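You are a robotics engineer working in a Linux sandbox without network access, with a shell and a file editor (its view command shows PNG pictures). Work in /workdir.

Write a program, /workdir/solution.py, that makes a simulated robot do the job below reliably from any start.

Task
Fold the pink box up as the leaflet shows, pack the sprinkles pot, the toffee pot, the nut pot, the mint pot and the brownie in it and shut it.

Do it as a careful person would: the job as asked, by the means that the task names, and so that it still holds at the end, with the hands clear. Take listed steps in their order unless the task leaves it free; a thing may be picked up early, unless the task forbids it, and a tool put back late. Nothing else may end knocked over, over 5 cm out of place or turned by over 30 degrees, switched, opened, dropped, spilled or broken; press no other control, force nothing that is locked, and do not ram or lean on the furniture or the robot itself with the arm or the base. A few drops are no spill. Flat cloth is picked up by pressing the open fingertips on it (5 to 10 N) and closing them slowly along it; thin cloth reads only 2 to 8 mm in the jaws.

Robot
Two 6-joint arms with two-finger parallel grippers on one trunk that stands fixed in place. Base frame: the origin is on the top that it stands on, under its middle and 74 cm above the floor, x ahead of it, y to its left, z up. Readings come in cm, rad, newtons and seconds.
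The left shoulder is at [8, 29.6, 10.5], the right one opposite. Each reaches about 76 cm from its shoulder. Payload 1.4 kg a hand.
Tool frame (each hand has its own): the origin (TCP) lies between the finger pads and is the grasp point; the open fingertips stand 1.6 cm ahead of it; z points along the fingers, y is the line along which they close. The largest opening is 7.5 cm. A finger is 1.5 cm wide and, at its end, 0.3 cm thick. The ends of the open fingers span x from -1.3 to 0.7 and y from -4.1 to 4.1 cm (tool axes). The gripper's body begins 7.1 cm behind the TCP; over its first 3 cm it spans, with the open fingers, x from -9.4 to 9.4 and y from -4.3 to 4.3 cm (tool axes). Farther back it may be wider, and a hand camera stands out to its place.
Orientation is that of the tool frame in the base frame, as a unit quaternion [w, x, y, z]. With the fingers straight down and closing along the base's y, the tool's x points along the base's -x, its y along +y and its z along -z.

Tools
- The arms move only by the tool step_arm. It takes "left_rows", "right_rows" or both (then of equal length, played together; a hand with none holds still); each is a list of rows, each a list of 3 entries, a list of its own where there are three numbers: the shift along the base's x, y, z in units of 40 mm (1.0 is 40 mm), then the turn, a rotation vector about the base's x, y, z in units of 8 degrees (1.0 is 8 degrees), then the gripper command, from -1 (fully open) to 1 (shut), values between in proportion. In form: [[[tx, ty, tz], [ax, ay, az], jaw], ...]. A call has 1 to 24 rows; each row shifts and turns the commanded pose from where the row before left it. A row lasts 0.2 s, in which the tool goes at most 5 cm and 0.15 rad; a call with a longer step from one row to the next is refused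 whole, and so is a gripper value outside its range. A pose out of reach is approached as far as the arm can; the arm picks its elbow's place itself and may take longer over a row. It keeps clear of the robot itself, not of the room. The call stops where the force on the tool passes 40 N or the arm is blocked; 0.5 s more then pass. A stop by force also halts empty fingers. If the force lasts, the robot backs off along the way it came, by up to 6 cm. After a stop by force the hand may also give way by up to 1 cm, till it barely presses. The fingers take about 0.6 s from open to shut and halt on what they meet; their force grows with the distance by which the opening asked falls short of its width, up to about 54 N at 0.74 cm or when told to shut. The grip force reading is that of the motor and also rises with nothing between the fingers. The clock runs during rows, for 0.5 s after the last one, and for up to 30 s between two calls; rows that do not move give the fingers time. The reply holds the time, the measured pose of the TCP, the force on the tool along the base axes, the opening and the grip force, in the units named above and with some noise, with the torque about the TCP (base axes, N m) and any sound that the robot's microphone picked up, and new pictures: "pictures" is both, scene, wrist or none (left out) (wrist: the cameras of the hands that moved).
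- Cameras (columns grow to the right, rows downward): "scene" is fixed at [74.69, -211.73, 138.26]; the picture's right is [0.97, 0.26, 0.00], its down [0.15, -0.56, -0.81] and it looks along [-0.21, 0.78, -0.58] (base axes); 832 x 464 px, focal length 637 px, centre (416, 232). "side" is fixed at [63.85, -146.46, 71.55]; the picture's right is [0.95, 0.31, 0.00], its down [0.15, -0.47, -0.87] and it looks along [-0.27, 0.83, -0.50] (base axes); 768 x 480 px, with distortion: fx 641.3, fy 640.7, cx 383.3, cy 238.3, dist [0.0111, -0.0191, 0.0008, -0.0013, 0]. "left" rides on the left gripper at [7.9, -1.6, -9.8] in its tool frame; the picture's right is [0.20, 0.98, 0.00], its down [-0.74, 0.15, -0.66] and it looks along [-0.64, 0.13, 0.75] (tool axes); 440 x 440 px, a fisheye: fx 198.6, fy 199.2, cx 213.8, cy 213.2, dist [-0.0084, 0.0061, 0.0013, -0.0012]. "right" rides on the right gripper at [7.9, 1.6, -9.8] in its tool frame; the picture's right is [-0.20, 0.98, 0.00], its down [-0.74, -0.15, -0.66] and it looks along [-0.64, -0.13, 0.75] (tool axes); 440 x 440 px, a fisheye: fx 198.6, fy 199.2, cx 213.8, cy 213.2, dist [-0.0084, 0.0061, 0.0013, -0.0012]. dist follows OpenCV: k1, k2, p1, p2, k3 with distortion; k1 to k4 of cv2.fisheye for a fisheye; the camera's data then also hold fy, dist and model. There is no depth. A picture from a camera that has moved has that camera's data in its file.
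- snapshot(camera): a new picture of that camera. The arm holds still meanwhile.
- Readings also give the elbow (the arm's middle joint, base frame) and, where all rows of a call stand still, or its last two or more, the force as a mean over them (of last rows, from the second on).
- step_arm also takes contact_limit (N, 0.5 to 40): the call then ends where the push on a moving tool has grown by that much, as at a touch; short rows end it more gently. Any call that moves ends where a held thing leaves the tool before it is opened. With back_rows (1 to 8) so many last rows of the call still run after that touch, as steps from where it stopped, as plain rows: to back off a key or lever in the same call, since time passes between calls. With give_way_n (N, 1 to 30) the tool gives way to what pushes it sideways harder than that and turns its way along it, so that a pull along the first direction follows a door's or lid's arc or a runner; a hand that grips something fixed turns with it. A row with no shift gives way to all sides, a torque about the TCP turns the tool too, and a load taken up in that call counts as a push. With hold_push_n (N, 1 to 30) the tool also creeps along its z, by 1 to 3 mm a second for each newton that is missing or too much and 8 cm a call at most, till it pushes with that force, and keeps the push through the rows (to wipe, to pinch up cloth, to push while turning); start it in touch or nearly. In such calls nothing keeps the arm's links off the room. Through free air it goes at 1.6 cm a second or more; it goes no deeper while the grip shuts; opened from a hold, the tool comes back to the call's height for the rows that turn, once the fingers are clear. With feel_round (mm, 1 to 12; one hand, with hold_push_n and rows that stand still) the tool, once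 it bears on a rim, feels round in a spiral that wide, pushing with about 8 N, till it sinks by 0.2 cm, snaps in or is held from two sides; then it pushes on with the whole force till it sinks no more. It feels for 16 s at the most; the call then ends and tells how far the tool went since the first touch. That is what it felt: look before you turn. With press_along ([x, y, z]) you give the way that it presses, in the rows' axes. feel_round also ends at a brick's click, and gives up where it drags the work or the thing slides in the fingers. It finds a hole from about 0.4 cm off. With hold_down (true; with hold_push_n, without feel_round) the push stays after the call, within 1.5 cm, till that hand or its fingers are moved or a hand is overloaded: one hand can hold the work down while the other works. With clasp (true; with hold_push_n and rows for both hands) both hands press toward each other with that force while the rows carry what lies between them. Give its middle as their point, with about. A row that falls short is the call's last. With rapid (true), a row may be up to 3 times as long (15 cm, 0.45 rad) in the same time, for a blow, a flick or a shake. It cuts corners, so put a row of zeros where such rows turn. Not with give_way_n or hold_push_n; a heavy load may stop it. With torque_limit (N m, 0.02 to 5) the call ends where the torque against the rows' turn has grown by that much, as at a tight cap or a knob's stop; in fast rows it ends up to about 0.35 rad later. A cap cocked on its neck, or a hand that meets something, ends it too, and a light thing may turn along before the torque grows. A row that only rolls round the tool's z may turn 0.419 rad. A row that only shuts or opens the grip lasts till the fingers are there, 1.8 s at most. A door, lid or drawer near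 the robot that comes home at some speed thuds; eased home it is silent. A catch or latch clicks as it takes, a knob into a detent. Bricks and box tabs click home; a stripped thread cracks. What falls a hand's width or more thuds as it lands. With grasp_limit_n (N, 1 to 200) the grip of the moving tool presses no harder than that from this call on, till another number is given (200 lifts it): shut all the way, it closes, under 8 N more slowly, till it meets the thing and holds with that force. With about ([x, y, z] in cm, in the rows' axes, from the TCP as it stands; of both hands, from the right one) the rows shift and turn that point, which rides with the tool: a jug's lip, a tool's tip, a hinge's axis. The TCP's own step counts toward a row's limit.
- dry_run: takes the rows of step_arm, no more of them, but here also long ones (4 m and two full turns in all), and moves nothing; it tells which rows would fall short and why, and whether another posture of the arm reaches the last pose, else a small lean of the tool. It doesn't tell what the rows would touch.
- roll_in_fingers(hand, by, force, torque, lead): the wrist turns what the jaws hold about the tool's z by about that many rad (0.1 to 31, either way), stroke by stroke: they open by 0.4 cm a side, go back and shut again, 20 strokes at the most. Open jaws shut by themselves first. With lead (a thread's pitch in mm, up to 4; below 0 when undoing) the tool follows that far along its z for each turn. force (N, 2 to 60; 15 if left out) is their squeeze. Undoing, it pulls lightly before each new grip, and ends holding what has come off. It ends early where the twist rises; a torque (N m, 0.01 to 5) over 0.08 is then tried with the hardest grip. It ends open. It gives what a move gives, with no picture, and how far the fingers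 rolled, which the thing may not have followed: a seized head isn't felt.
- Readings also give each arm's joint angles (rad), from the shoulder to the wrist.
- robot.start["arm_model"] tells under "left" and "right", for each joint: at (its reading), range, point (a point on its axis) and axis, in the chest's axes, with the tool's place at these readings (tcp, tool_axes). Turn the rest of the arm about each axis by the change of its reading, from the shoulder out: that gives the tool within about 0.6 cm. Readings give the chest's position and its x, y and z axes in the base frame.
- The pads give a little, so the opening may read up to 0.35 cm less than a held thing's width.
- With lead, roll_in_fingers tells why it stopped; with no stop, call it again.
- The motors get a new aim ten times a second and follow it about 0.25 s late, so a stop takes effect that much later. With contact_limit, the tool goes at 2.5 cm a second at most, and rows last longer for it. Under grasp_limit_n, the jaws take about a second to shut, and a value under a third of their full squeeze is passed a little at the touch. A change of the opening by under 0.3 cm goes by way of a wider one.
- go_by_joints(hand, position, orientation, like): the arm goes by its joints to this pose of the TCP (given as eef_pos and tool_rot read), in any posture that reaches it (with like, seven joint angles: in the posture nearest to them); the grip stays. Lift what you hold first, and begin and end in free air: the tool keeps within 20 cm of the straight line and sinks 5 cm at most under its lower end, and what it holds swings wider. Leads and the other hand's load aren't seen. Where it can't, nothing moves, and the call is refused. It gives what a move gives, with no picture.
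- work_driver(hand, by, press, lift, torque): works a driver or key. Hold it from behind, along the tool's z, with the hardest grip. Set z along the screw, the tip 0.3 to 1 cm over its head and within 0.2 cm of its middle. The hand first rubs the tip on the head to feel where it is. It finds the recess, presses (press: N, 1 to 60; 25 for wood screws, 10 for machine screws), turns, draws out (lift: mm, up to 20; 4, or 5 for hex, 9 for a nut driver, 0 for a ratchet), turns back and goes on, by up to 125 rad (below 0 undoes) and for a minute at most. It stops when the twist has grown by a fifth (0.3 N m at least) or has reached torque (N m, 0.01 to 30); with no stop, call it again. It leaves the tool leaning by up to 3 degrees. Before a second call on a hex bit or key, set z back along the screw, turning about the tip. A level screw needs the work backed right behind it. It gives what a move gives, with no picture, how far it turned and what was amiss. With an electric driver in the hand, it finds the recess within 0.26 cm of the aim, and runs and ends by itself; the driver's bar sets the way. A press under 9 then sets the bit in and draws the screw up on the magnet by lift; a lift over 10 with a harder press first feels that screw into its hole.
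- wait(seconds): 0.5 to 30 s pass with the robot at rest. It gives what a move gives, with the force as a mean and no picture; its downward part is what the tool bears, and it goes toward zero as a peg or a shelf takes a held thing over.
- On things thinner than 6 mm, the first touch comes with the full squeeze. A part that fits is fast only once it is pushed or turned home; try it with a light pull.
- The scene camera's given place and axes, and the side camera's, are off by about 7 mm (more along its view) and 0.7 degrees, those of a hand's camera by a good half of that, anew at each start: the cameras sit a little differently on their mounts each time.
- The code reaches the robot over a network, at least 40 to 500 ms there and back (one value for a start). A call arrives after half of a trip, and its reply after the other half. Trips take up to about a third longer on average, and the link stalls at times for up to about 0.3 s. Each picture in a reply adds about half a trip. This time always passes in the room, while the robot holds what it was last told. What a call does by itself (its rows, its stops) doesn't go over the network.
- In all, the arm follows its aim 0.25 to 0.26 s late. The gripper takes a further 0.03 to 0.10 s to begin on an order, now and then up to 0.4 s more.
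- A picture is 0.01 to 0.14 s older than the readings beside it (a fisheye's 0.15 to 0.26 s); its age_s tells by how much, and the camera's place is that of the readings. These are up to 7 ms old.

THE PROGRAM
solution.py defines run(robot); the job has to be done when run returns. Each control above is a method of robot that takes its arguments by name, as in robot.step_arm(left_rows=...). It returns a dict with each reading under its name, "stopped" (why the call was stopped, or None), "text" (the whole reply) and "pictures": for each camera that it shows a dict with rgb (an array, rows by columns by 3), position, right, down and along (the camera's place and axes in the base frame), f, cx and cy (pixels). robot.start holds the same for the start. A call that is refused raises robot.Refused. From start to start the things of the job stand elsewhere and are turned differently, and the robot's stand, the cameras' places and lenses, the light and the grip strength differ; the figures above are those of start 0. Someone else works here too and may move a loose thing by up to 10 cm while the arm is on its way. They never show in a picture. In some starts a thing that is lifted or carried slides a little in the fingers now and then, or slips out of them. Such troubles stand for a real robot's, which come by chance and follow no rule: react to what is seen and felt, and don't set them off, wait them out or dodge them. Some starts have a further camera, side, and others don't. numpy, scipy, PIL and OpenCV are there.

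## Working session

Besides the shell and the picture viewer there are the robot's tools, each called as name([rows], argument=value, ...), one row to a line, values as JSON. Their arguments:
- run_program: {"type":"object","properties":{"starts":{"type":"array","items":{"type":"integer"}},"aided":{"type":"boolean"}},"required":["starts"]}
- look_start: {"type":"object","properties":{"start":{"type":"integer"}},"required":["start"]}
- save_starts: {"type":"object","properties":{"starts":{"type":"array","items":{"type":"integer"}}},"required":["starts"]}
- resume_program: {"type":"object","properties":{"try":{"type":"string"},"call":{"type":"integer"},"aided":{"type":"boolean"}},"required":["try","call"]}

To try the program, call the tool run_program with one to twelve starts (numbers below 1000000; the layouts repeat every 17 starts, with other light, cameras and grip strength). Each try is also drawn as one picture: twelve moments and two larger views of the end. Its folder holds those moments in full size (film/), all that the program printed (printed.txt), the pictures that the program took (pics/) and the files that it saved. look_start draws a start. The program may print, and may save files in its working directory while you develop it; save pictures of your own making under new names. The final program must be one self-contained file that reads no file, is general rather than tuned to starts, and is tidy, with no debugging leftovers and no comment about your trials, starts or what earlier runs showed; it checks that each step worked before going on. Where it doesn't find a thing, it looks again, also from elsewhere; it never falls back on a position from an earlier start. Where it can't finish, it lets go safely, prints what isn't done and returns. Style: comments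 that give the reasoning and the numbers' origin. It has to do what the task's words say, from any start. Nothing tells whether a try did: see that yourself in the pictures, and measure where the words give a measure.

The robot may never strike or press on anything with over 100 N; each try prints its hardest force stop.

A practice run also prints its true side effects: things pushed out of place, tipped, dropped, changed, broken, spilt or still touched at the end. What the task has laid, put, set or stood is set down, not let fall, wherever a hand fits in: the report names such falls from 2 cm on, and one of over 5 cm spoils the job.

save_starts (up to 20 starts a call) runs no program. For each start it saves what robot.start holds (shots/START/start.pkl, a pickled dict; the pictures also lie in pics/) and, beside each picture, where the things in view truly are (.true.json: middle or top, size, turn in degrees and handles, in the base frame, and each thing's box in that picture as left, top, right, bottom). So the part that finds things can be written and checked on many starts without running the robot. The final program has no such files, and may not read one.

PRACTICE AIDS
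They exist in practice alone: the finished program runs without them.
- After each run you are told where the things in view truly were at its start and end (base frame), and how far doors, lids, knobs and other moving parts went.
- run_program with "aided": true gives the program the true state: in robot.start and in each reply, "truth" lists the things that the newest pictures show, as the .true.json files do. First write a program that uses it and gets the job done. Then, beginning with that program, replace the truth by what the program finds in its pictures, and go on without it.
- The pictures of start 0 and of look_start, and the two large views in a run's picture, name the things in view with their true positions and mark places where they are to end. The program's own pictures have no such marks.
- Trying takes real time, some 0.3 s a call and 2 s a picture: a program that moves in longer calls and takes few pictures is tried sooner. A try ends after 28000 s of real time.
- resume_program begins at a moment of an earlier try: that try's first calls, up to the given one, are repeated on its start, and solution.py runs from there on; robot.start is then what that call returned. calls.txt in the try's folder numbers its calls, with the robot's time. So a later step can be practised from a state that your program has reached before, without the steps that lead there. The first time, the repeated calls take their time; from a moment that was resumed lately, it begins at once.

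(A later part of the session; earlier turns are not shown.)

run_program(starts=[3,21,26], aided=true)

```text
start 3: the program crashed; ended at 130 s after 72 calls; force stops 0; side effects: none; picture: runs/060_start3/film.png
truly, at the start (base frame, cm): pink box middle [28.0, -39.6, 0.2], turned 65.0 degrees; sprinkles pot middle [63.9, -45.2, 1.4], turned -133.0 degrees; pink box inside top [27.8, -39.6, 0.3], turned 65.0 degrees; toffee pot middle [25.9, -4.9, 1.4], turned -165.0 degrees; nut pot middle [50.9, -29.2, 1.4], turned 129.0 degrees; mint pot middle [53.1, -51.7, 1.4], turned 152.0 degrees; brownie middle [54.9, -60.0, 1.2], turned -46.0 degrees; pink box left side middle [23.2, -49.8, 0.2], turned to 0.0 degrees (shut 90.0, open 0.0); pink box left back ear middle [12.6, -44.8, 0.2], turned to 0.0 degrees (shut 90.0, open 0.0); black shaft seal middle [28.3, 15.6, 0.7], turned -43.0 degrees; pink box left front ear middle [33.8, -54.8, 0.2], turned to -0.0 degrees (shut 90.0, open 0.0); pink box back wall middle [17.4, -34.6, 0.2], turned to -0.0 degrees (shut 90.0, open 0.0); pink box left lid wing middle [2.6, -39.0, 0.2], turned to 0.0 degrees (shut 90.0, open 0.0); pink box front wall middle [38.6, -44.6, 0.2], turned to -0.0 degrees (shut 90.0, open 0.0); pink box lid middle [7.2, -29.9, 0.2], turned to 0.0 degrees (shut 90.0, open 0.0); pink box wall top middle [41.2, -45.9, 0.2], turned to -0.0 degrees (shut 90.0, open 0.0)
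truly, at the end (base frame, cm): pink box middle [28.0, -39.6, 0.2], turned 65.0 degrees; sprinkles pot middle [63.9, -45.2, 1.4], turned -133.0 degrees; pink box inside top [27.8, -39.6, 0.3], turned 65.0 degrees; toffee pot middle [19.9, 7.2, 1.4], turned -147.0 degrees; nut pot middle [58.2, -36.2, 1.4], turned 121.0 degrees; mint pot middle [60.0, -51.1, 1.4], turned 145.0 degrees; brownie middle [59.3, -56.9, 1.2], turned 23.0 degrees; pink box inner wall middle [43.8, -47.1, 0.2], turned to -0.0 degrees (shut 90.0, open 0.0); black shaft seal middle [28.3, 15.6, 0.7], turned -43.0 degrees; pink box wall top middle [41.2, -45.9, 0.2], turned to -0.0 degrees (shut 90.0, open 0.0); pink box front wall middle [38.6, -44.6, 0.2], turned to -0.0 degrees (shut 90.0, open 0.0); pink box left front ear middle [33.8, -54.8, 0.2], turned to -0.0 degrees (shut 90.0, open 0.0); pink box right front ear middle [43.4, -34.5, 0.2], turned to -0.0 degrees (shut 90.0, open 0.0); churn crank middle [69.3, -25.5, 2.2], turned -122.0 degrees; napkin carton middle [84.1, -33.2, 5.5], turned -39.0 degrees; box leaflet middle [49.4, -3.9, 13.3], turned -40.0 degrees
truly, parts that move: pink box left side turns from 90 (shut) to 0 (open) degrees: 0 at the start, 0 to 0 on the way, 0 at the end; pink box left back ear turns from 90 (shut) to 0 (open) degrees: 0 at the start, 0 to 0 on the way, 0 at the end; pink box left front ear turns from 90 (shut) to 0 (open) degrees: -0 at the start, -0 to -0 on the way, -0 at the end; pink box back wall turns from 90 (shut) to 0 (open) degrees: -0 at the start, -0 to -0 on the way, -0 at the end; pink box left lid wing turns from 90 (shut) to 0 (open) degrees: 0 at the start, 0 to 0 on the way, 0 at the end; pink box front wall turns from 90 (shut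) to 0 (open) degrees: -0 at the start, -0 to -0 on the way, -0 at the end; pink box lid turns from 90 (shut) to 0 (open) degrees: 0 at the start, 0 to 0 on the way, 0 at the end; pink box wall top turns from 90 (shut) to 0 (open) degrees: -0 at the start, -0 to -0 on the way, -0 at the end
Traceback (most recent call last):
  File "solution.py", line 1402, in run
    try: job(robot)
         ~~~^^^^^^^
  File "solution.py", line 1409, in job
    SAVE('a',h,g,things=things)
    ~~~~^^^^^^^^^^^^^^^^^^^^^^^
  File "solution.py", line 1370, in SAVE
    if type(robot.robot).__name__!='Mock': pickle.dump((robot.n,d,more),open(f'state_{tag}.pkl','wb'))
                                           ~~~~~~~~~~~^^^^^^^^^^^^^^^^^^^^^^^^^^^^^^^^^^^^^^^^^^^^^^^^
_pickle.PicklingError: Can't pickle <class '<run_path>.Thing'>: import of module '<run_path>' failed

start 21: the program crashed; ended at 187 s after 111 calls; force stops 0; side effects: none; picture: runs/060_start21/film.png
truly, at the start (base frame, cm): pink box middle [21.2, -21.1, 0.2], turned 47.0 degrees; sprinkles pot middle [50.4, -45.2, 1.4], turned 98.0 degrees; pink box inside top [21.1, -21.0, 0.3], turned 47.0 degrees; toffee pot middle [18.2, 1.6, 1.4], turned 178.0 degrees; nut pot middle [37.9, -56.3, 1.4], turned -170.0 degrees; mint pot middle [43.0, -49.7, 1.4], turned -138.0 degrees; brownie middle [51.9, -26.7, 1.2], turned 58.0 degrees; pink box left front ear middle [22.2, -37.3, 0.2], turned to -0.0 degrees (shut 90.0, open 0.0); pink box left side middle [13.6, -29.4, 0.2], turned to 0.0 degrees (shut 90.0, open 0.0); pink box inner wall middle [34.0, -33.0, 0.2], turned to 0.0 degrees (shut 90.0, open 0.0); pink box wall top middle [31.9, -31.0, 0.2], turned to -0.0 degrees (shut 90.0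, open 0.0); pink box front wall middle [29.8, -29.1, 0.2], turned to -0.0 degrees (shut 90.0, open 0.0); black shaft seal middle [21.2, 22.6, 0.7], turned -43.0 degrees; box leaflet middle [39.7, 4.1, 13.3], turned -37.0 degrees; pink box left back ear middle [5.0, -21.5, 0.2], turned to 0.0 degrees (shut 90.0, open 0.0); pink box right front ear middle [37.4, -20.9, 0.2], turned to -0.0 degrees (shut 90.0, open 0.0)
truly, at the end (base frame, cm): pink box middle [21.2, -21.1, 0.2], turned 47.0 degrees; sprinkles pot middle [63.1, -51.2, 1.4], turned 87.0 degrees; pink box inside top [21.1, -21.0, 0.3], turned 47.0 degrees; toffee pot middle [59.0, -35.5, 1.4], turned 101.0 degrees; nut pot middle [59.3, -56.1, 1.4], turned -156.0 degrees; mint pot middle [59.7, -42.2, 1.4], turned -102.0 degrees; brownie middle [65.6, -38.9, 1.2], turned 81.0 degrees; napkin carton middle [77.1, -26.2, 5.5], turned -39.0 degrees; black shaft seal middle [21.2, 22.6, 0.7], turned -43.0 degrees; box leaflet middle [39.7, 4.1, 13.3], turned -37.0 degrees; churn crank middle [62.2, -18.4, 2.2], turned -122.0 degrees; pink box inner wall middle [34.0, -33.0, 0.2], turned to 0.0 degrees (shut 90.0, open 0.0); pink box wall top middle [31.9, -31.0, 0.2], turned to -0.0 degrees (shut 90.0, open 0.0); pink box right front ear middle [37.4, -20.9, 0.2], turned to -0.0 degrees (shut 90.0, open 0.0); rock salt carton middle [99.7, -47.4, 9.0], turned -54.0 degrees; pink box front wall middle [29.8, -29.1, 0.2], turned to -0.0 degrees (shut 90.0, open 0.0)
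truly, parts that move: pink box left front ear turns from 90 (shut) to 0 (open) degrees: -0 at the start, -0 to -0 on the way, -0 at the end; pink box left side turns from 90 (shut) to 0 (open) degrees: 0 at the start, 0 to 0 on the way, 0 at the end; pink box inner wall turns from 90 (shut) to 0 (open) degrees: 0 at the start, 0 to 0 on the way, 0 at the end; pink box wall top turns from 90 (shut) to 0 (open) degrees: -0 at the start, -0 to -0 on the way, -0 at the end; pink box front wall turns from 90 (shut) to 0 (open) degrees: -0 at the start, -0 to -0 on the way, -0 at the end; pink box left back ear turns from 90 (shut) to 0 (open) degrees: 0 at the start, 0 to 0 on the way, 0 at the end; pink box right front ear turns from 90 (shut) to 0 (open) degrees: -0 at the start, -0 to -0 on the way, -0 at the end; pink box right side turns from 90 (shut) to 0 (open) degrees: 0 at the start, 0 to 0 on the way, 0 at the end
Traceback (most recent call last):
  File "solution.py", line 1402, in run
    try: job(robot)
         ~~~^^^^^^^
  File "solution.py", line 1409, in job
    SAVE('a',h,g,things=things)
    ~~~~^^^^^^^^^^^^^^^^^^^^^^^
  File "solution.py", line 1370, in SAVE
    if type(robot.robot).__name__!='Mock': pickle.dump((robot.n,d,more),open(f'state_{tag}.pkl','wb'))
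                                           ~~~~~~~~~~~^^^^^^^^^^^^^^^^^^^^^^^^^^^^^^^^^^^^^^^^^^^^^^^^
_pickle.PicklingError: Can't pickle <class '<run_path>.Thing'>: import of module '<run_path>' failed

start 26: the program crashed; ended at 153 s after 76 calls; force stops 0; side effects: none; picture: runs/060_start26/film.png
truly, at the start (base frame, cm): pink box middle [27.6, -28.6, 0.2], turned 55.0 degrees; sprinkles pot middle [55.1, -45.6, 1.4], turned -38.0 degrees; pink box inside top [27.5, -28.5, 0.3], turned 55.0 degrees; toffee pot middle [20.1, 0.4, 1.4], turned -152.0 degrees; nut pot middle [35.6, -57.5, 1.4], turned 55.0 degrees; mint pot middle [42.3, -67.2, 1.4], turned -33.0 degrees; brownie middle [63.3, -55.0, 1.2], turned 154.0 degrees; black shaft seal middle [28.3, 15.6, 0.7], turned -43.0 degrees; pink box left side middle [21.1, -37.8, 0.2], turned to 0.0 degrees (shut 90.0, open 0.0); pink box left front ear middle [30.8, -44.5, 0.2], turned to -0.0 degrees (shut 90.0, open 0.0); pink box left back ear middle [11.6, -31.0, 0.2], turned to 0.0 degrees (shut 90.0, open 0.0); pink box front wall middle [37.2, -35.3, 0.2], turned to -0.0 degrees (shut 90.0, open 0.0); pink box wall top middle [39.6, -37.0, 0.2], turned to -0.0 degrees (shut 90.0, open 0.0); pink box inner wall middle [41.9, -38.6, 0.2], turned to 0.0 degrees (shut 90.0, open 0.0); pink box back wall middle [18.0, -21.8, 0.2], turned to -0.0 degrees (shut 90.0, open 0.0); pink box left lid wing middle [2.7, -23.6, 0.2], turned to 0.0 degrees (shut 90.0, open 0.0)
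truly, at the end (base frame, cm): pink box middle [27.6, -28.6, 0.2], turned 55.0 degrees; sprinkles pot middle [59.3, -41.2, 1.4], turned -32.0 degrees; pink box inside top [27.5, -28.5, 0.3], turned 55.0 degrees; toffee pot middle [23.4, 2.8, 1.4], turned -96.0 degrees; nut pot middle [65.4, -44.4, 1.4], turned 85.0 degrees; mint pot middle [64.2, -37.8, 1.4], turned 12.0 degrees; brownie middle [63.3, -55.0, 1.2], turned 154.0 degrees; churn crank middle [69.3, -25.5, 2.2], turned -122.0 degrees; black shaft seal middle [28.3, 15.6, 0.7], turned -43.0 degrees; napkin carton middle [84.1, -33.2, 5.5], turned -39.0 degrees; pink box inner wall middle [41.9, -38.6, 0.2], turned to 0.0 degrees (shut 90.0, open 0.0); pink box right front ear middle [43.6, -26.2, 0.2], turned to -0.0 degrees (shut 90.0, open 0.0); pink box wall top middle [39.6, -37.0, 0.2], turned to -0.0 degrees (shut 90.0, open 0.0); pink box front wall middle [37.2, -35.3, 0.2], turned to -0.0 degrees (shut 90.0, open 0.0); box leaflet middle [47.8, -9.9, 13.3], turned -36.0 degrees; pink box left front ear middle [30.8, -44.5, 0.2], turned to -0.0 degrees (shut 90.0, open 0.0)
truly, parts that move: pink box left side turns from 90 (shut) to 0 (open) degrees: 0 at the start, 0 to 0 on the way, 0 at the end; pink box left front ear turns from 90 (shut) to 0 (open) degrees: -0 at the start, -0 to -0 on the way, -0 at the end; pink box left back ear turns from 90 (shut) to 0 (open) degrees: 0 at the start, 0 to 0 on the way, 0 at the end; pink box front wall turns from 90 (shut) to 0 (open) degrees: -0 at the start, -0 to -0 on the way, -0 at the end; pink box wall top turns from 90 (shut) to 0 (open) degrees: -0 at the start, -0 to -0 on the way, -0 at the end; pink box inner wall turns from 90 (shut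) to 0 (open) degrees: 0 at the start, 0 to 0 on the way, 0 at the end; pink box back wall turns from 90 (shut) to 0 (open) degrees: -0 at the start, -0 to -0 on the way, -0 at the end; pink box left lid wing turns from 90 (shut) to 0 (open) degrees: 0 at the start, 0 to 0 on the way, 0 at the end
Traceback (most recent call last):
  File "solution.py", line 1402, in run
    try: job(robot)
         ~~~^^^^^^^
  File "solution.py", line 1409, in job
    SAVE('a',h,g,things=things)
    ~~~~^^^^^^^^^^^^^^^^^^^^^^^
  File "solution.py", line 1370, in SAVE
    if type(robot.robot).__name__!='Mock': pickle.dump((robot.n,d,more),open(f'state_{tag}.pkl','wb'))
                                           ~~~~~~~~~~~^^^^^^^^^^^^^^^^^^^^^^^^^^^^^^^^^^^^^^^^^^^^^^^^
_pickle.PicklingError: Can't pickle <class '<run_path>.Thing'>: import of module '<run_path>' failed
```

```bash
cd /workdir; ls -td runs/* | head -3
```

```text
runs/060_start21
runs/060_start26
runs/060_start3
```

```bash
cd /workdir && ls && wc -l src/*.py dev/hooks.py dev/common.py dev/e4.py && cat dev/hooks.py dev/common.py dev/e4.py
```

```text
b.sh
dev
log.pkl
m.png
p.sh
pics
q.sh
r.sh
runs
s.sh
shots
solution.py
src
start0
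survey.pkl
  138 src/00_head.py
  230 src/10_vision.py
  268 src/20_hand.py
   49 src/25_find.py
   17 src/26_start.py
   90 src/27_things.py
  326 src/30_fold.py
  101 src/35_pick.py
   36 src/40_lid.py
   35 src/50_job.py
   99 dev/hooks.py
   15 dev/common.py
    8 dev/e4.py
 1412 total

# ======== development hooks
import pickle, sys, os, time
np.set_printoptions(precision=2,suppress=True,linewidth=200)
import builtins
def print(*a,**k):
    if 'MOCK' in globals(): builtins.print(*a,**k)
    else:
        with open('log.txt','a') as f: builtins.print(*a,file=f,**k)
class Counted:
    def __init__(s,robot,n=0): s.robot=robot; s.n=n; s.start=robot.start; s.Refused=robot.Refused; s.truth={}; s.note(robot.start)
    def note(s,r):
        s.fresh=[t['name'] for t in r.get('truth') or []]
        for t in r.get('truth') or []: s.truth[t['name']]=t
    def __getattr__(s,k):
        f=getattr(s.robot,k)
        def g(**kw):
            s.n+=1; r=f(**kw); s.note(r); return r
        return g
def where():
    f=sys._getframe(2)
    while f.f_code.co_name in ('move','go','trim','fit','look','travel','settle','glance','draw_in','track','withdraw','press'): f=f.f_back
    return f'{f.f_code.co_name}:{f.f_lineno}'
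def capsules(p,R,M):
    _,_,at=joints(p,R); c=[(at[1],at[2],3.5),(at[2],at[3],3.5),(at[3],at[4],3.5),(at[4],at[4]+4.4*R[:,0],3.5),(p-16.6*R[:,2],p-9*R[:,2],4),(p+R@[-8,0,-8.6],p+R@[3,0,-8.6],2.5),(p+R@[3,0,-10],p+R@[9,1.6,-11],2.5),(p-7*R[:,2],p,2)]
    return [(M@a,M@b,r) for a,b,r in c]
def clearance(A,B):
    t=np.linspace(0,1,9)[:,None]; best=(99,)
    for i,(a,b,r) in enumerate(A):
        for j,(c,d,s) in enumerate(B):
            v=np.linalg.norm((a+(b-a)*t)[:,None]-(c+(d-c)*t)[None],axis=2).min()-r-s
            if v<best[0]: best=(round(v,1),i,j)
    return best
LAST={}
def CHECK(h,steps):
    o=LAST.get('left' if h.name=='right' else 'right')
    if o and steps:
        c=min(clearance(capsules(p,R,h.M),o) for p,R,g in steps[::2]+steps[-1:])
        if c[0]<5: print('   !! other arm',*c,where())
    if steps: LAST[h.name]=capsules(*steps[-1][:2],h.M)
    m=[margin(p,R) for p,R,g in steps]
    if m and min(m)<0.02: i=int(np.argmin(m)); print('   !! margin',round(min(m),2),'row',i,'of',len(m),where(),joints(*steps[i][:2])[0])
    worst=(99,)
    for k,(p,R,g) in enumerate(steps):
        H=np.vstack([HULL,[(4+a,b,-16.6) for a in(-4,4) for b in (-4,4)],[(x,y,-8) for x in (-9.4,-6,-3) for y in (-4.3,0,4.3)]]); H[H[:,2]>0,1]*=((g or h.opening)/2+.3)/4.3
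        d=h.off_leaflet(H@R.T+p); P=(H@R.T+p)@h.M; i=d.argmin(); worst=min(worst,(round(d[i],1),k,str(H[i]),round(P[i]@table(1,0)),round(P[i]@table(0,1)),round(P[i,2])))
    if worst[0]<1.5: print('   !! leaflet',*worst,'of',len(steps),h.name,where())
    def low(p,R,g):
        H=HULL.copy(); k=H[:,2]>0; H[k,1]*=(g/2+.3)/4.3; return p[2]+(H@R[2]).min()
    if steps and min(low(*q) for q in steps)<-2.8: print('   !! low',round(min(low(*q) for q in steps),2),where())
LOG=[]
def SHOW(h):
    LOG.append((h.cmd,h.read_p,h.read_R,h.force,h.M[1,1]*h.M@np.array(h.reply[h.name+'_torque']),h.reply['stopped']))
    if type(h.robot.robot).__name__!='Mock': pickle.dump(LOG,open('moves.pkl','wb'))
    r=h.reply; p,R=h.pose(); a,A=h.aim(); c,B=h.box()
    extra=[l[:150] for l in r['text'].split('\n') if l and not l.startswith(('left_','right_','chest','clock','stop','picture')) and 'allow a turn' not in l]
    print(f"#{h.robot.n}{h.name[0]} {where():15s} t={r['clock']:.0f} box{B.T@(p-c)} err{B.T@(p-a)} r{np.degrees(B.T@log(R@A.T)).round(1)} F{(B.T@h.force).round(0)} o={h.opening}/{h.gap:.2f} g={r[h.name+'_grip_force']} {(r['stopped'] or '')[:110]}",extra or '')
SHORT={'left side':'sideL','right side':'sideR','left front ear':'earFL','right front ear':'earFR','left back ear':'earBL','right back ear':'earBR','front wall':'front','wall top':'top','inner wall':'inner','back wall':'back','lid':'lid','lid flap':'flap','left lid wing':'wingL','right lid wing':'wingR'}
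def TRUTH(h):
    if not hasattr(h.robot,'fresh'): return ''
    out=[]
    for n in h.robot.fresh:
        t=h.robot.truth[n]
        if 'moves' in t and abs(t['now'])>1.4: out.append(f"{SHORT.get(n[9:],n)}={t['now']:.0f}")
        elif n=='pink box': out.append(f"BOX{t['centre']} {t['yaw']:.0f} tilt{t['tilt']}".replace(', ',','))
    return ' '.join(sorted(out))
def draw_fit(view,f,k=2):
    im=cv2.resize(view.rgb[...,::-1],None,fx=k,fy=k,interpolation=cv2.INTER_CUBIC).copy()
    if f:
        e=edge_points(view,f['R'],f['p'],f['angles']); hit=set(f['e']['k'][f['hit']])
        for uv,i in zip(e['uv'],e['k']):
            cv2.circle(im,tuple(np.round((uv+.5)*k*16-8).astype(int)),14,(0,255,0) if i in hit else (0,0,255),-1,cv2.LINE_AA,4)
    return im
def FIT(h,views,fits,free):
    sd=dict(zip(CREASES,np.degrees(np.sqrt(np.diag(h.P)[FOLDS])))); A=h.angles
    print(f"#{h.robot.n}    fit {h.name[0]}",' '.join(f"{f['hit'][f['plain']].sum()}/{f['plain'].sum()}+{f['hit'][~f['plain']].sum()}/{(~f['plain']).sum()}" if f else 'none' for f in fits),f"box{h.x[BOX][:2].round(1)} {math.degrees(h.x[17]):.1f}",' '.join(f"{n}={A[n]:.0f}~{sd[n]:.1f}" for n in free),'| T:',TRUTH(h))
    if type(h.robot.robot).__name__!='Mock': cv2.imwrite(f'fit{h.robot.n:03d}.jpg',np.hstack([draw_fit(v,f,1.4) for v,f in zip(views,fits)]))
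def SAVE(tag,*hands,**more):
    d=[{k:v for k,v in h.__dict__.items() if k not in('robot','reply')} for h in hands]; robot=hands[0].robot
    if type(robot.robot).__name__!='Mock': pickle.dump((robot.n,d,more),open(f'state_{tag}.pkl','wb'))
    print(f'=== saved {tag} at call {robot.n}')
def LOAD(robot,path):
    n,d,more=pickle.loads(bytes.fromhex(STATES[path])); robot=Counted(robot,n)
    if isinstance(d,dict): d=[d]
    hands=[Hand(robot,d[0]['name']),Hand(robot,'left' if d[0]['name']=='right' else 'right')]
    for h,e in zip(hands,d):
        if 'angles' in e:
            h.x[:18]=e.pop('x'); h.P[:18,:18]=e.pop('P'); h.expect(0.1,**e.pop('angles'))
        h.__dict__.update(e); LAST[h.name]=capsules(*h.cmd,h.M)
    return hands
def BEGIN(robot):
    robot=Counted(robot); t=robot.truth['pink box']; h=Hand(robot,'right' if t['centre'][1]<0 else 'left')
    m=h.M[1,1]; h.x[BOX]=t['centre'][0],m*t['centre'][1],math.radians(t['yaw'] if m>0 else 180-t['yaw']); return h
def PEEK(h,cam='side'):
    r=h.robot.snapshot(camera=cam); print(f'#{h.robot.n}    peek',TRUTH(h))
def TIPS(h,w):
    p,R=h.pose(); c,B=h.box()
    def tips(p,R,g): return np.array([B.T@(p+REACH*R[:,2]+k*g/2*R[:,1]-c) for k in(-1,1)])
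    T=tips(p,R,h.opening); print('      tips',*T.round(1),'off',*(T-tips(*w)).round(1))
def down(h,pitch=0,lean=0,roll=0):
    """fingers down, camera toward the lid; pitch: tips away from the lid; lean: tips toward box +x"""
    return rot(h.dir(0,-1,0),lean)@rot(h.dir(-1,0,0),pitch)@frame(-Z,h.dir(Y))@rot(Z,roll)
def calibrate(h):
    views=[]
    for x,y,z,pi,le,ro in [(0,0,12,5,0,0),(0,-12,8,20,0,0),(6,0,6,10,25,0),(0,-8,7,5,0,70),(-8,-2,5,25,-25,0),(0,-8,6,10,0,-60),(0,4,5,-10,0,0),(0,-4,18,30,0,0)]:
        h.go(h.at(x,y,z),down(h,pi,le,ro),rest=0)
        v=h.view(); views.append(v)
        if len(views)==1: h.learn_mount(views)
        h.study([v],(0,0))
    h.learn_mount(views)
def run(robot):
    try: job(robot)
    except (Stopped,GiveUp) as e:
        import traceback; builtins.print('ABORT',repr(e)[:200]); print('ABORT',repr(e)[:200],[f'{f.name}:{f.lineno}' for f in traceback.extract_tb(e.__traceback__)][1:])
def job(robot):
    robot=Counted(robot); h=find_blank(robot); g=Hand(robot,'left' if h.name=='right' else 'right')
    things=park(h); print(things); PEEK(h,'scene')
    print('TRUE',[(n[:3],round(.707*(t['centre'][0]-t['centre'][1]),1),round(.707*(t['centre'][0]+t['centre'][1]),1),t['tilt']) for n,t in robot.truth.items() if n.endswith(' pot') or n=='brownie'])
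    SAVE('a',h,g,things=things)
    look(h,-4,9); side_walls(h); SAVE('b',h,g)
    ears(h,g); SAVE('c',h,g)
    front_wall(h,g); SAVE('d',h,g)
```

```bash
cd /workdir && cat src/00_head.py src/20_hand.py
```

```text
import math

import cv2
import numpy as np
from scipy.spatial.transform import Rotation

X, Y, Z = np.eye(3)


class GiveUp(Exception):
    """A step cannot be done; the text says which."""


class Stopped(Exception):
    """A move has not got to its end."""


def unit(v):
    v = np.asarray(v, float)
    return v / np.linalg.norm(v)


def exp(v):
    """Rotation matrix of a rotation vector in radians."""
    return cv2.Rodrigues(np.asarray(v, float))[0]


def log(R):
    return Rotation.from_matrix(R).as_rotvec()


def rot(axis, degrees):
    return exp(unit(axis) * math.radians(degrees))


def frame(z, x):
    """Tool axes with the fingers along z and the camera as near to x as can be."""
    z = unit(z)
    x = unit(x - z * (x @ z))
    return np.stack([x, np.cross(z, x), z], 1)


def heading(degrees):
    return np.array([math.cos(math.radians(degrees)), math.sin(math.radians(degrees)), 0.0])


def bearing(v):
    return math.degrees(math.atan2(v[1], v[0]))


def wrap(degrees, period=360):
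    return (degrees + period / 2) % period - period / 2


# ---------------------------------------------------------------- the arm's geometry
# Lengths and ranges are those of robot.start["arm_model"] for the right arm.
# The left arm is its mirror image and is worked in a mirrored world.
SHOULDER = np.array([6.0, -30.0, 10.5])
UPPER_ARM, FOREARM, FOREARM_BEND, WRIST_LINK = 26.4, 25.224, 0.2402, 7.4
WRIST_TO_TCP = np.array([4.4, 0.0, 16.62])
JOINT_LOW = np.array([-2.583, -1.536, FOREARM_BEND, -1.536, 0.035, -2.059])
JOINT_HIGH = np.array([3.019, 2.059, 3.054, 1.536, 3.107, 2.059])


def joints(p, R):
    """Joint angles for a tool pose, with each joint's axis and a point on it."""
    wrist = p - R @ WRIST_TO_TCP
    w = wrist - SHOULDER
    q1 = math.atan2(w[1], w[0])
    out, side = np.array([math.cos(q1), math.sin(q1), 0]), np.array([-math.sin(q1), math.cos(q1), 0])
    z = R[:, 2]
    pitch = math.atan2(z @ out, z[2]) % (2 * math.pi)
    link = math.sin(pitch) * out + math.cos(pitch) * Z
    u, v = (w - WRIST_LINK * link) @ out - 2, (w - WRIST_LINK * link)[2]
    cos_elbow = (u * u + v * v - UPPER_ARM ** 2 - FOREARM ** 2) / (2 * UPPER_ARM * FOREARM)
    elbow = math.acos(min(1, max(-1, cos_elbow)))
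    q2 = math.atan2(u, v) - math.atan2(FOREARM * math.sin(elbow), UPPER_ARM + FOREARM * math.cos(elbow))
    q3 = elbow + FOREARM_BEND
    x0 = math.cos(pitch) * out - math.sin(pitch) * Z
    y0 = np.cross(z, x0)
    q = np.array([q1, q2, q3, pitch - q2 - q3, math.acos(min(1, max(-1, z @ side))),
                  math.atan2(R[:, 0] @ y0, R[:, 0] @ x0)])
    p2 = SHOULDER + 2 * out
    p3 = p2 + UPPER_ARM * (math.sin(q2) * out + math.cos(q2) * Z)
    return q, np.array([Z, side, side, side, x0, z]), np.array([SHOULDER, p2, p3, wrist - WRIST_LINK * link, wrist, wrist])


def forward(q):
    """The tool pose for these joint angles."""
    out, side = heading(math.degrees(q[0])), heading(math.degrees(q[0]) + 90)
    def along(angle): return math.sin(angle) * out + math.cos(angle) * Z
    pitch = q[1] + q[2] + q[3]
    wrist = SHOULDER + 2 * out + UPPER_ARM * along(q[1]) + FOREARM * along(q[1] + q[2] - FOREARM_BEND) + WRIST_LINK * along(pitch)
    z = math.sin(q[4]) * along(pitch) + math.cos(q[4]) * side
    R = exp(q[5] * z) @ frame(z, along(pitch + math.pi / 2))
    return wrist + R @ WRIST_TO_TCP, R


def outward(p):
    """The level direction from the shoulder to this point."""
    return unit((p - SHOULDER) * [1, 1, 0])


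def foot_room(p, R):
    """How far the hand's camera is from the axis of the arm's first joint."""
    return math.hypot(*(p + R @ [7.9, 1.6, -9.8] - SHOULDER)[:2])


def margin(p, R):
    """How far (rad) the nearest joint is from its stop, or the hand's camera from the arm's own foot (15 cm count as 1)."""
    q = joints(p, R)[0]
    return min((q - JOINT_LOW).min(), (JOINT_HIGH - q).min(), (foot_room(p, R) - 9.5) / 15)


def within_reach(p, R):
    """This pose, or the one next to it that the joints' stops allow."""
    q = joints(p, R)[0]; allowed = np.clip(q, JOINT_LOW + 0.03, JOINT_HIGH - 0.03)
    return (p, R) if (q == allowed).all() else forward(allowed)


def steps_to(a, b, cm, degrees):
    """Even steps from one pose (place, axes, gap) to another, none longer than given."""
    r = log(b[1] @ a[1].T); n = max(1, math.ceil(max(np.linalg.norm(b[0] - a[0]) / cm, math.degrees(np.linalg.norm(r)) / degrees) - 1e-6))
    return [(a[0] + (b[0] - a[0]) * t, exp(r * t) @ a[1], a[2] + (b[2] - a[2]) * t) for t in np.arange(1, n + 1) / n]


# N cm per rad, measured by pressing a fingertip on the table.
STIFFNESS = np.array([200.0, 300, 350, 18, 17, 8]) * 100


def loaded(p, R, force, point):
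    """The pose to ask for, so that the soft joints stand at (p, R) while the tool presses with this force at this point."""
    _, axes, at = joints(p, R)
    give = np.cross(axes, point - at) @ force / STIFFNESS
    for j in range(5, -1, -1):
        H = exp(give[j] * axes[j])
        p, R = at[j] + H @ (p - at[j]), H @ R
    return p, R

# ---------------------------------------------------------------- one hand
TIP = 1.6
MIRROR = np.diag([1.0, -1.0, 1.0])
# State of the calibration: 6 joint offsets, 3 sags, camera mount (3 turns, 3 shifts), box x, y, yaw, its creases.
JOINTS, SAG, TURN, SHIFT, BOX, FOLDS = slice(0, 6), slice(6, 9), slice(9, 12), slice(12, 15), slice(15, 18), slice(18, None)
STATE = 18 + len(CREASES)


# The hand's outermost points in tool axes: open fingertips, body, camera.
HULL = np.array([(x, y, z) for y in (-4.3, 4.3) for x, z in ((0, 1.7), (-9.4, -7.1), (-4, -7.1), (2, -7.1))] + [(10, y, -9) for y in (-1, 4)])
BODY = HULL[HULL[:, 2] < 0]


def lowest(p, R):
    return p[2] + (HULL @ R[2]).min()


def table(s, n):
    """A point so far along the table's edge, and away from it, from the robot's middle."""
    return np.array([s + n, n - s, 0]) / math.sqrt(2)


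def hover(p, R, over):
    """This pose raised till the hand is so high over the table; tilted outward where the wrist's stop calls for it."""
    for tilt in range(0, 50, 4):
        Q = rot(np.cross(outward(p), Z), tilt) @ R
        q = p + Z * max(0, over - lowest(p, Q))
        if margin(q, Q) > 0.05: return q, Q
    return p + Z * max(0, over - lowest(p, R)), R


def mirrored(name):
    return name[:-1] + {'L': 'R', 'R': 'L'}.get(name[-1], name[-1])


class Hand:
    """Moves one arm in true coordinates, and learns from the box how these differ from the readings."""
    def __init__(s, robot, name):
        s.robot, s.name = robot, name
        s.M = MIRROR if name == 'left' else np.eye(3)
        s.x = np.zeros(STATE); s.x[SAG] = np.radians([0.14, 0.27, 0.55])
        s.P = np.diag(np.r_[np.radians([1.0, 2, 2, 2.5, 2.5, 3]), np.radians([0.06, 0.12, 0.3]), np.radians([0.5] * 3), [0.4] * 3, 2, 2, 0.1, [0.002] * len(CREASES)] ** 2)
        s.read(robot.start); s.sync(); s.gap = s.opening
        # The leaflet's foot, its axes and half its width; until it is seen, all the room that it may take.
        s.leaflet = s.M @ table(35, 15), s.M @ rot(Z, -45), 30

    def read(s, reply):
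        s.reply = reply; w, *v = reply[s.name + '_tool_rot']
        s.read_p = s.M @ np.array(reply[s.name + '_eef_pos'], float)
        s.read_R = s.M @ Rotation.from_quat([*v, w]).as_matrix() @ s.M
        s.force = s.M @ np.array(reply[s.name + '_wrist_force'], float)
        s.opening = reply[s.name + '_opening']

    def picture(s, pic):
        if s.name == 'right': return pic
        pic = dict(pic, rgb=np.ascontiguousarray(pic['rgb'][:, ::-1]), cx=pic['rgb'].shape[1] - 1 - pic['cx'])
        for key, sign in (('position', 1), ('right', -1), ('down', 1), ('along', 1)): pic[key] = sign * MIRROR @ pic[key]
        if pic.get('model') == 'radial': pic['dist'] = np.array(pic['dist']) * [1, 1, 1, -1, 1]
        return pic

    @staticmethod
    def levers(p, R):
        _, axes, at = joints(p, R)
        masses = ((1.2, (at[1] + at[2]) / 2, 1), (1.0, (at[2] + at[3]) / 2, 2), (0.6, at[4], 3), (0.9, p - 12 * R[:, 2], 3))
        out = np.cross(axes[1], Z)
        return axes, at, np.array([sum(0.0981 * m * ((c - at[j]) @ out) for m, c, last in masses if j <= last) for j in (1, 2, 3)])

    def bent(s, p, R, sign):
        """Reading -> truth (sign 1), truth -> reading (sign -1)."""
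        axes, at, torque = s.levers(p, R); d = s.x[JOINTS].copy(); d[1:4] += s.x[SAG] * torque
        for j in range(5, -1, -1):
            H = exp(sign * d[j] * axes[j]); p, R = at[j] + H @ (p - at[j]), H @ R
        return p, R

    def pose(s): return s.bent(s.read_p, s.read_R, 1)

    def sync(s):
        s.cmd = s.read_p, s.read_R; s.bias = np.zeros(6)

    def off_leaflet(s, P):
        """How far points are from the leaflet, which is 27 cm high and leans back by 27 degrees."""
        foot, axes, half = s.leaflet; along, back, up = np.moveaxis((P - foot) @ axes, -1, 0)
        return np.max([np.abs(along) - half, up - 27, 0.45 * up - 0.89 * back], 0)

    def aim(s): return s.bent(*s.cmd, 1)

    def move(s, way, speed=3.0, turn=7.0, rest=0, picture=False, trimmed=False, may_stop=False, **options):
        """Through the poses (place, axes, gap; None: as before) at cm and degrees a row. Returns why it stopped."""
        last, steps = (*s.aim(), s.gap), [(*s.cmd, s.gap)]; asked = []
        if way and not trimmed: s.bias = np.zeros(6)
        for p, R, g in way:
            pose = last[0] if p is None else p + s.bias[:3], last[1] if R is None else exp(s.bias[3:]) @ R, last[2] if g is None else g
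            # The robot refuses a row of over 5 cm or 8.6 degrees, and ends the call at one out of reach.
            for q, Q, gap in steps_to(last, pose, speed, turn):
                steps += steps_to(steps[-1], (*within_reach(*s.bent(q, Q, -1)), gap), 4.9, 8.5); asked.append((*s.bent(q, Q, -1), gap))
            last = pose
        steps = steps[1:] + steps[-1:] * rest
        CHECK(s, asked)
        while steps:
            part, steps, rows = steps[:24], steps[24:], []
            for p, R, g in part:
                turned = log(s.M @ R @ s.cmd[1].T @ s.M)
                # The jaws make a change of under 0.3 cm by way of a wider opening, which would let go.
                if abs(g - s.gap) < 0.33 and 0 < g < 7.4: g = s.gap
                rows.append([(s.M @ (p - s.cmd[0]) / 4).tolist(), (np.degrees(turned) / 8).tolist(), float(np.clip(1 - g / 3.75, -1, 1))])
                s.cmd, s.gap = (p, R), g
            s.read(s.robot.step_arm(**{s.name + '_rows': rows}, pictures='wrist' if picture and not steps else 'none', **options))
            why = s.reply['stopped'] or ('out of reach' if 'out of reach' in s.reply['text'] else None)
            if why:
                s.sync(); break
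        if way or why: SHOW(s)
        if why and not may_stop: raise Stopped(why)
        return why

    def go(s, p=None, R=None, gap=None, **options): return s.move([(p, R, gap)], **options)

    def note_lag(s):
        q, Q = s.pose(); a, A = s.aim(); s.bias = np.r_[a - q, log(A @ Q.T)]

    def trim(s, p, R, **options):
        """In free air: take out what the joints' friction left of the way."""
        s.note_lag()
        return s.go(p, R, rest=1, trimmed=True, **options)

    def press(s, way, **options):
        """A move against card that is not gripped: the robot may take its sliding for a lost load, and stop."""
        bias = s.bias
        for pose in way:
            for last in (False, False, True):
                s.bias = bias; why = s.go(*pose, trimmed=True, may_stop=not last, **options)
                if not why: break
                if 'left the tool' not in why: raise Stopped(why)

    def track(s, way, most=26.0, **options):
        """Push something that gives: each step asks for as much more as the soft arm fell short at the last one."""
        for pose in way:
            s.note_lag(); s.press([pose], **{'speed': 2.0, 'turn': 8.0, **options}); TIPS(s, pose)
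            if np.linalg.norm(s.force) > most: raise Stopped('the card does not give')

    def settle(s, p, R, gap=None, within=0.13, **options):
        why = s.go(p, R, gap, **options)
        for _ in range(3):
            if why or np.linalg.norm(s.pose()[0] - p) < within: break
            why = s.trim(p, R)
        return why

    def travel(s, p, R, gap=None, over=9.0, **options):
        """Up, across by the joints (which keeps them off their stops), and down to this pose."""
        a, b = hover(*s.pose(), over), hover(p, R, over)
        qa, qb = joints(*a)[0], joints(*b)[0]
        n = max(1, math.ceil(np.abs((qb - qa) * [1.4, 1, 1, 1, 1, 1]).max() / 0.13))
        across = [hover(*forward(qa + (qb - qa) * t), over) for t in np.arange(1, n + 1) / n]
        across = [(q + outward(q) * max(0, 10.5 - foot_room(q, Q)), Q) for q, Q in across]
        for q, Q in across[:-1]:
            while s.off_leaflet(q + HULL @ Q.T).min() < 4 and foot_room(q, Q) > 12: q -= outward(q)
        return s.move([(*a, None)] + [(*q, gap) for q in across] + [(p, R, gap)], **{'speed': 4.0, 'turn': 8.0, **options})

    def withdraw(s, back, up=0.0, gap=None, **options):
        """Back along the fingers, and up."""
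        p, R = s.pose(); p1 = p - back * R[:, 2]
        return s.move([(*hover(q, R, -9), gap) for q in (p1, p1 + up / 2 * Z, p1 + up * Z)[back == 0:3 if up else 1]], **options)

    def draw_in(s, toward=None):
        """Fold the arm to 25 cm from its shoulder, where it can swing past the leaflet; then swing it to this bearing."""
        turns = [joints(*s.pose())[0][0]] + ([] if toward is None else [math.radians(toward)])
        poses = [forward([b, -0.37, 1.94, 1.07, math.pi / 2, 0]) for b in turns]; over = 9
        def room(p, R): return s.off_leaflet(p + HULL @ R.T).min()
        while room(*hover(*poses[0], over)) < 3: over += 2
        for pose in poses: s.travel(*hover(*pose, over), 7.5, over=over, grasp_limit_n=200)

    # ---- the box frame
    def box(s): return np.array([*s.x[BOX][:2], 0.0]), rot(Z, math.degrees(s.x[BOX][2]))

    def at(s, *q):
        c, B = s.box(); return c + B @ np.array(q, float).ravel()

    def dir(s, *v): return s.box()[1] @ np.array(v, float).ravel()

    def on(s, panel, p, R, box=None, **angles):
        """Where a pose given on the flat blank gets to with this panel, for the box's present or given place."""
        Rs, ts = placements({**s.angles, **angles}); k = NAMES.index(panel); c, B = box or s.box()
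        return c + B @ (Rs[k] @ np.array(p, float) + ts[k]), B @ Rs[k] @ R

    def put(s, box):
        s.x[BOX] = *box[0][:2], math.radians(bearing(box[1][:, 0]))

    @property
    def angles(s): return dict(zip(CREASES, np.degrees(s.x[FOLDS])))

    def expect(s, spread=8.0, **angles):
        """These creases have been bent to about these angles."""
        for name, a in angles.items():
            i = 18 + CREASES.index(name); s.x[i] = math.radians(a)
            s.P[i, :] = s.P[:, i] = 0; s.P[i, i] = math.radians(spread) ** 2

    def hear(s, other):
        """Take over what the other hand knows of the box; in the mirrored world left and right change places."""
        s.x[BOX] = other.x[BOX] * [1, -1, -1] + [0, 0, math.pi]
        s.P[BOX, :] = s.P[:, BOX] = 0; s.loosen(1.5, 2.5)
        s.leaflet = MIRROR @ other.leaflet[0], MIRROR @ other.leaflet[1], other.leaflet[2]
        s.expect(1.5, **{mirrored(n): a for n, a in other.angles.items()})

    def loosen(s, cm, degrees):
        s.P[BOX, BOX] += np.diag([cm, cm, math.radians(degrees)]) ** 2

    # ---- seeing
    def view(s, fresh=True):
        if fresh: s.move([], rest=1, picture=True)
        pic = s.picture(s.reply['pictures'][s.name]); told = Camera(pic)
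        v = View(pic); v.opening = s.opening; v.read_pose = s.read_p, s.read_R
        v.mount = s.read_R.T @ (told.p - s.read_p), s.read_R.T @ told.R
        s.place(v)
        v.block(hand_outline(s.opening, v, v.tool_R, v.tool_p))
        return v

    def place(s, v):
        v.tool_p, v.tool_R = s.bent(*v.read_pose, 1)
        v.p, v.R = v.tool_p + v.tool_R @ (v.mount[0] + s.x[SHIFT]), v.tool_R @ exp(s.x[TURN]) @ v.mount[1]

    def learn_mount(s, views):
        """The fingertips' place in the picture tells how the camera sits on its mount."""
        for side in (-1, 1):
            for _ in range(2):
                found = []
                for v in views:
                    tip = APEX * [1, side, 1] + [0, side * v.opening / 2, 0]
                    def pixel(x): return v.lens((tip - v.mount[0] - x[SHIFT]) @ exp(x[TURN]) @ v.mount[1])
                    a = find_apex(v, pixel(s.x))
                    if a is not None: found.append(a - pixel(s.x))
            if not found: continue
            H = np.stack([(pixel(s.x + 1e-4 * e) - pixel(s.x)) / 1e-4 for e in np.eye(STATE)], 1)
            K = s.P @ H.T @ np.linalg.inv(H @ s.P @ H.T + 0.7 ** 2 * np.eye(2))
            s.x = s.x + K @ np.median(found, 0); s.P = s.P - K @ H @ s.P

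    def fit(s, v):
        """Lay the box on this picture, and learn from it. The box stands on the table and the hand is free."""
        s.place(v); c, B = s.box(); axes, at, torque = s.levers(v.tool_p, v.tool_R)
        H = np.zeros((6, STATE)); H[:, JOINTS] = np.vstack([axes.T, np.cross(axes, v.p - at).T])
        H[:, SAG] = H[:, 1:4] * torque; H[:3, TURN] = H[3:, SHIFT] = v.tool_R
        H[3:5, 15:17] = -np.eye(2); H[:, 17] = -np.r_[Z, np.cross(Z, v.p - c)]
        H = np.vstack([B.T @ H[:3], B.T @ H[3:], np.eye(STATE)[FOLDS]])
        # What the model leaves out acts mostly as play in the wrist.
        play = H[:, 3:6] * math.radians(0.2)
        C = H @ s.P @ H.T + play @ play.T + np.diag([math.radians(0.1) ** 2] * 3 + [0.06 ** 2] * 3 + [math.radians(0.2) ** 2] * len(CREASES))
        f = fit_card(v, B.T @ v.R, B.T @ (v.p - c), C, s.angles, (30, 22, 14, 8, 5, 3, 2.5))
        if f is None: return None
        K = s.P @ H.T @ np.linalg.inv(C)
        s.x = s.x + K @ f['x']; s.P = s.P - K @ (C - f['cov']) @ K.T; s.P = (s.P + s.P.T) / 2
        return f

    def study(s, views, moved=(1.0, 2.0), **unsure):
        """Fit the views after something has moved. unsure: crease -> angles that it may have, the likeliest first."""
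        s.loosen(*moved); x, P = s.x.copy(), s.P.copy()
        def attempt(guess):
            s.x, s.P = x.copy(), P.copy(); s.expect(**guess)
            fits = [s.fit(v) for v in views]
            return sum(f['score'] for f in fits if f), guess, s.x, s.P, fits
        top = attempt({name: guesses[0] for name, guesses in unsure.items()})
        for name, guesses in unsure.items():
            for a in guesses[1:]:
                other = attempt({**top[1], name: a})
                # A guess that merely hides the panel gets no marks against it, and must not win by that.
                i = 18 + CREASES.index(name)
                if other[0] > top[0] + 4 and s.P[i, i] < math.radians(4) ** 2: top = other
        _, _, s.x, s.P, fits = top
        FIT(s, views, fits, unsure)
        return fits
```

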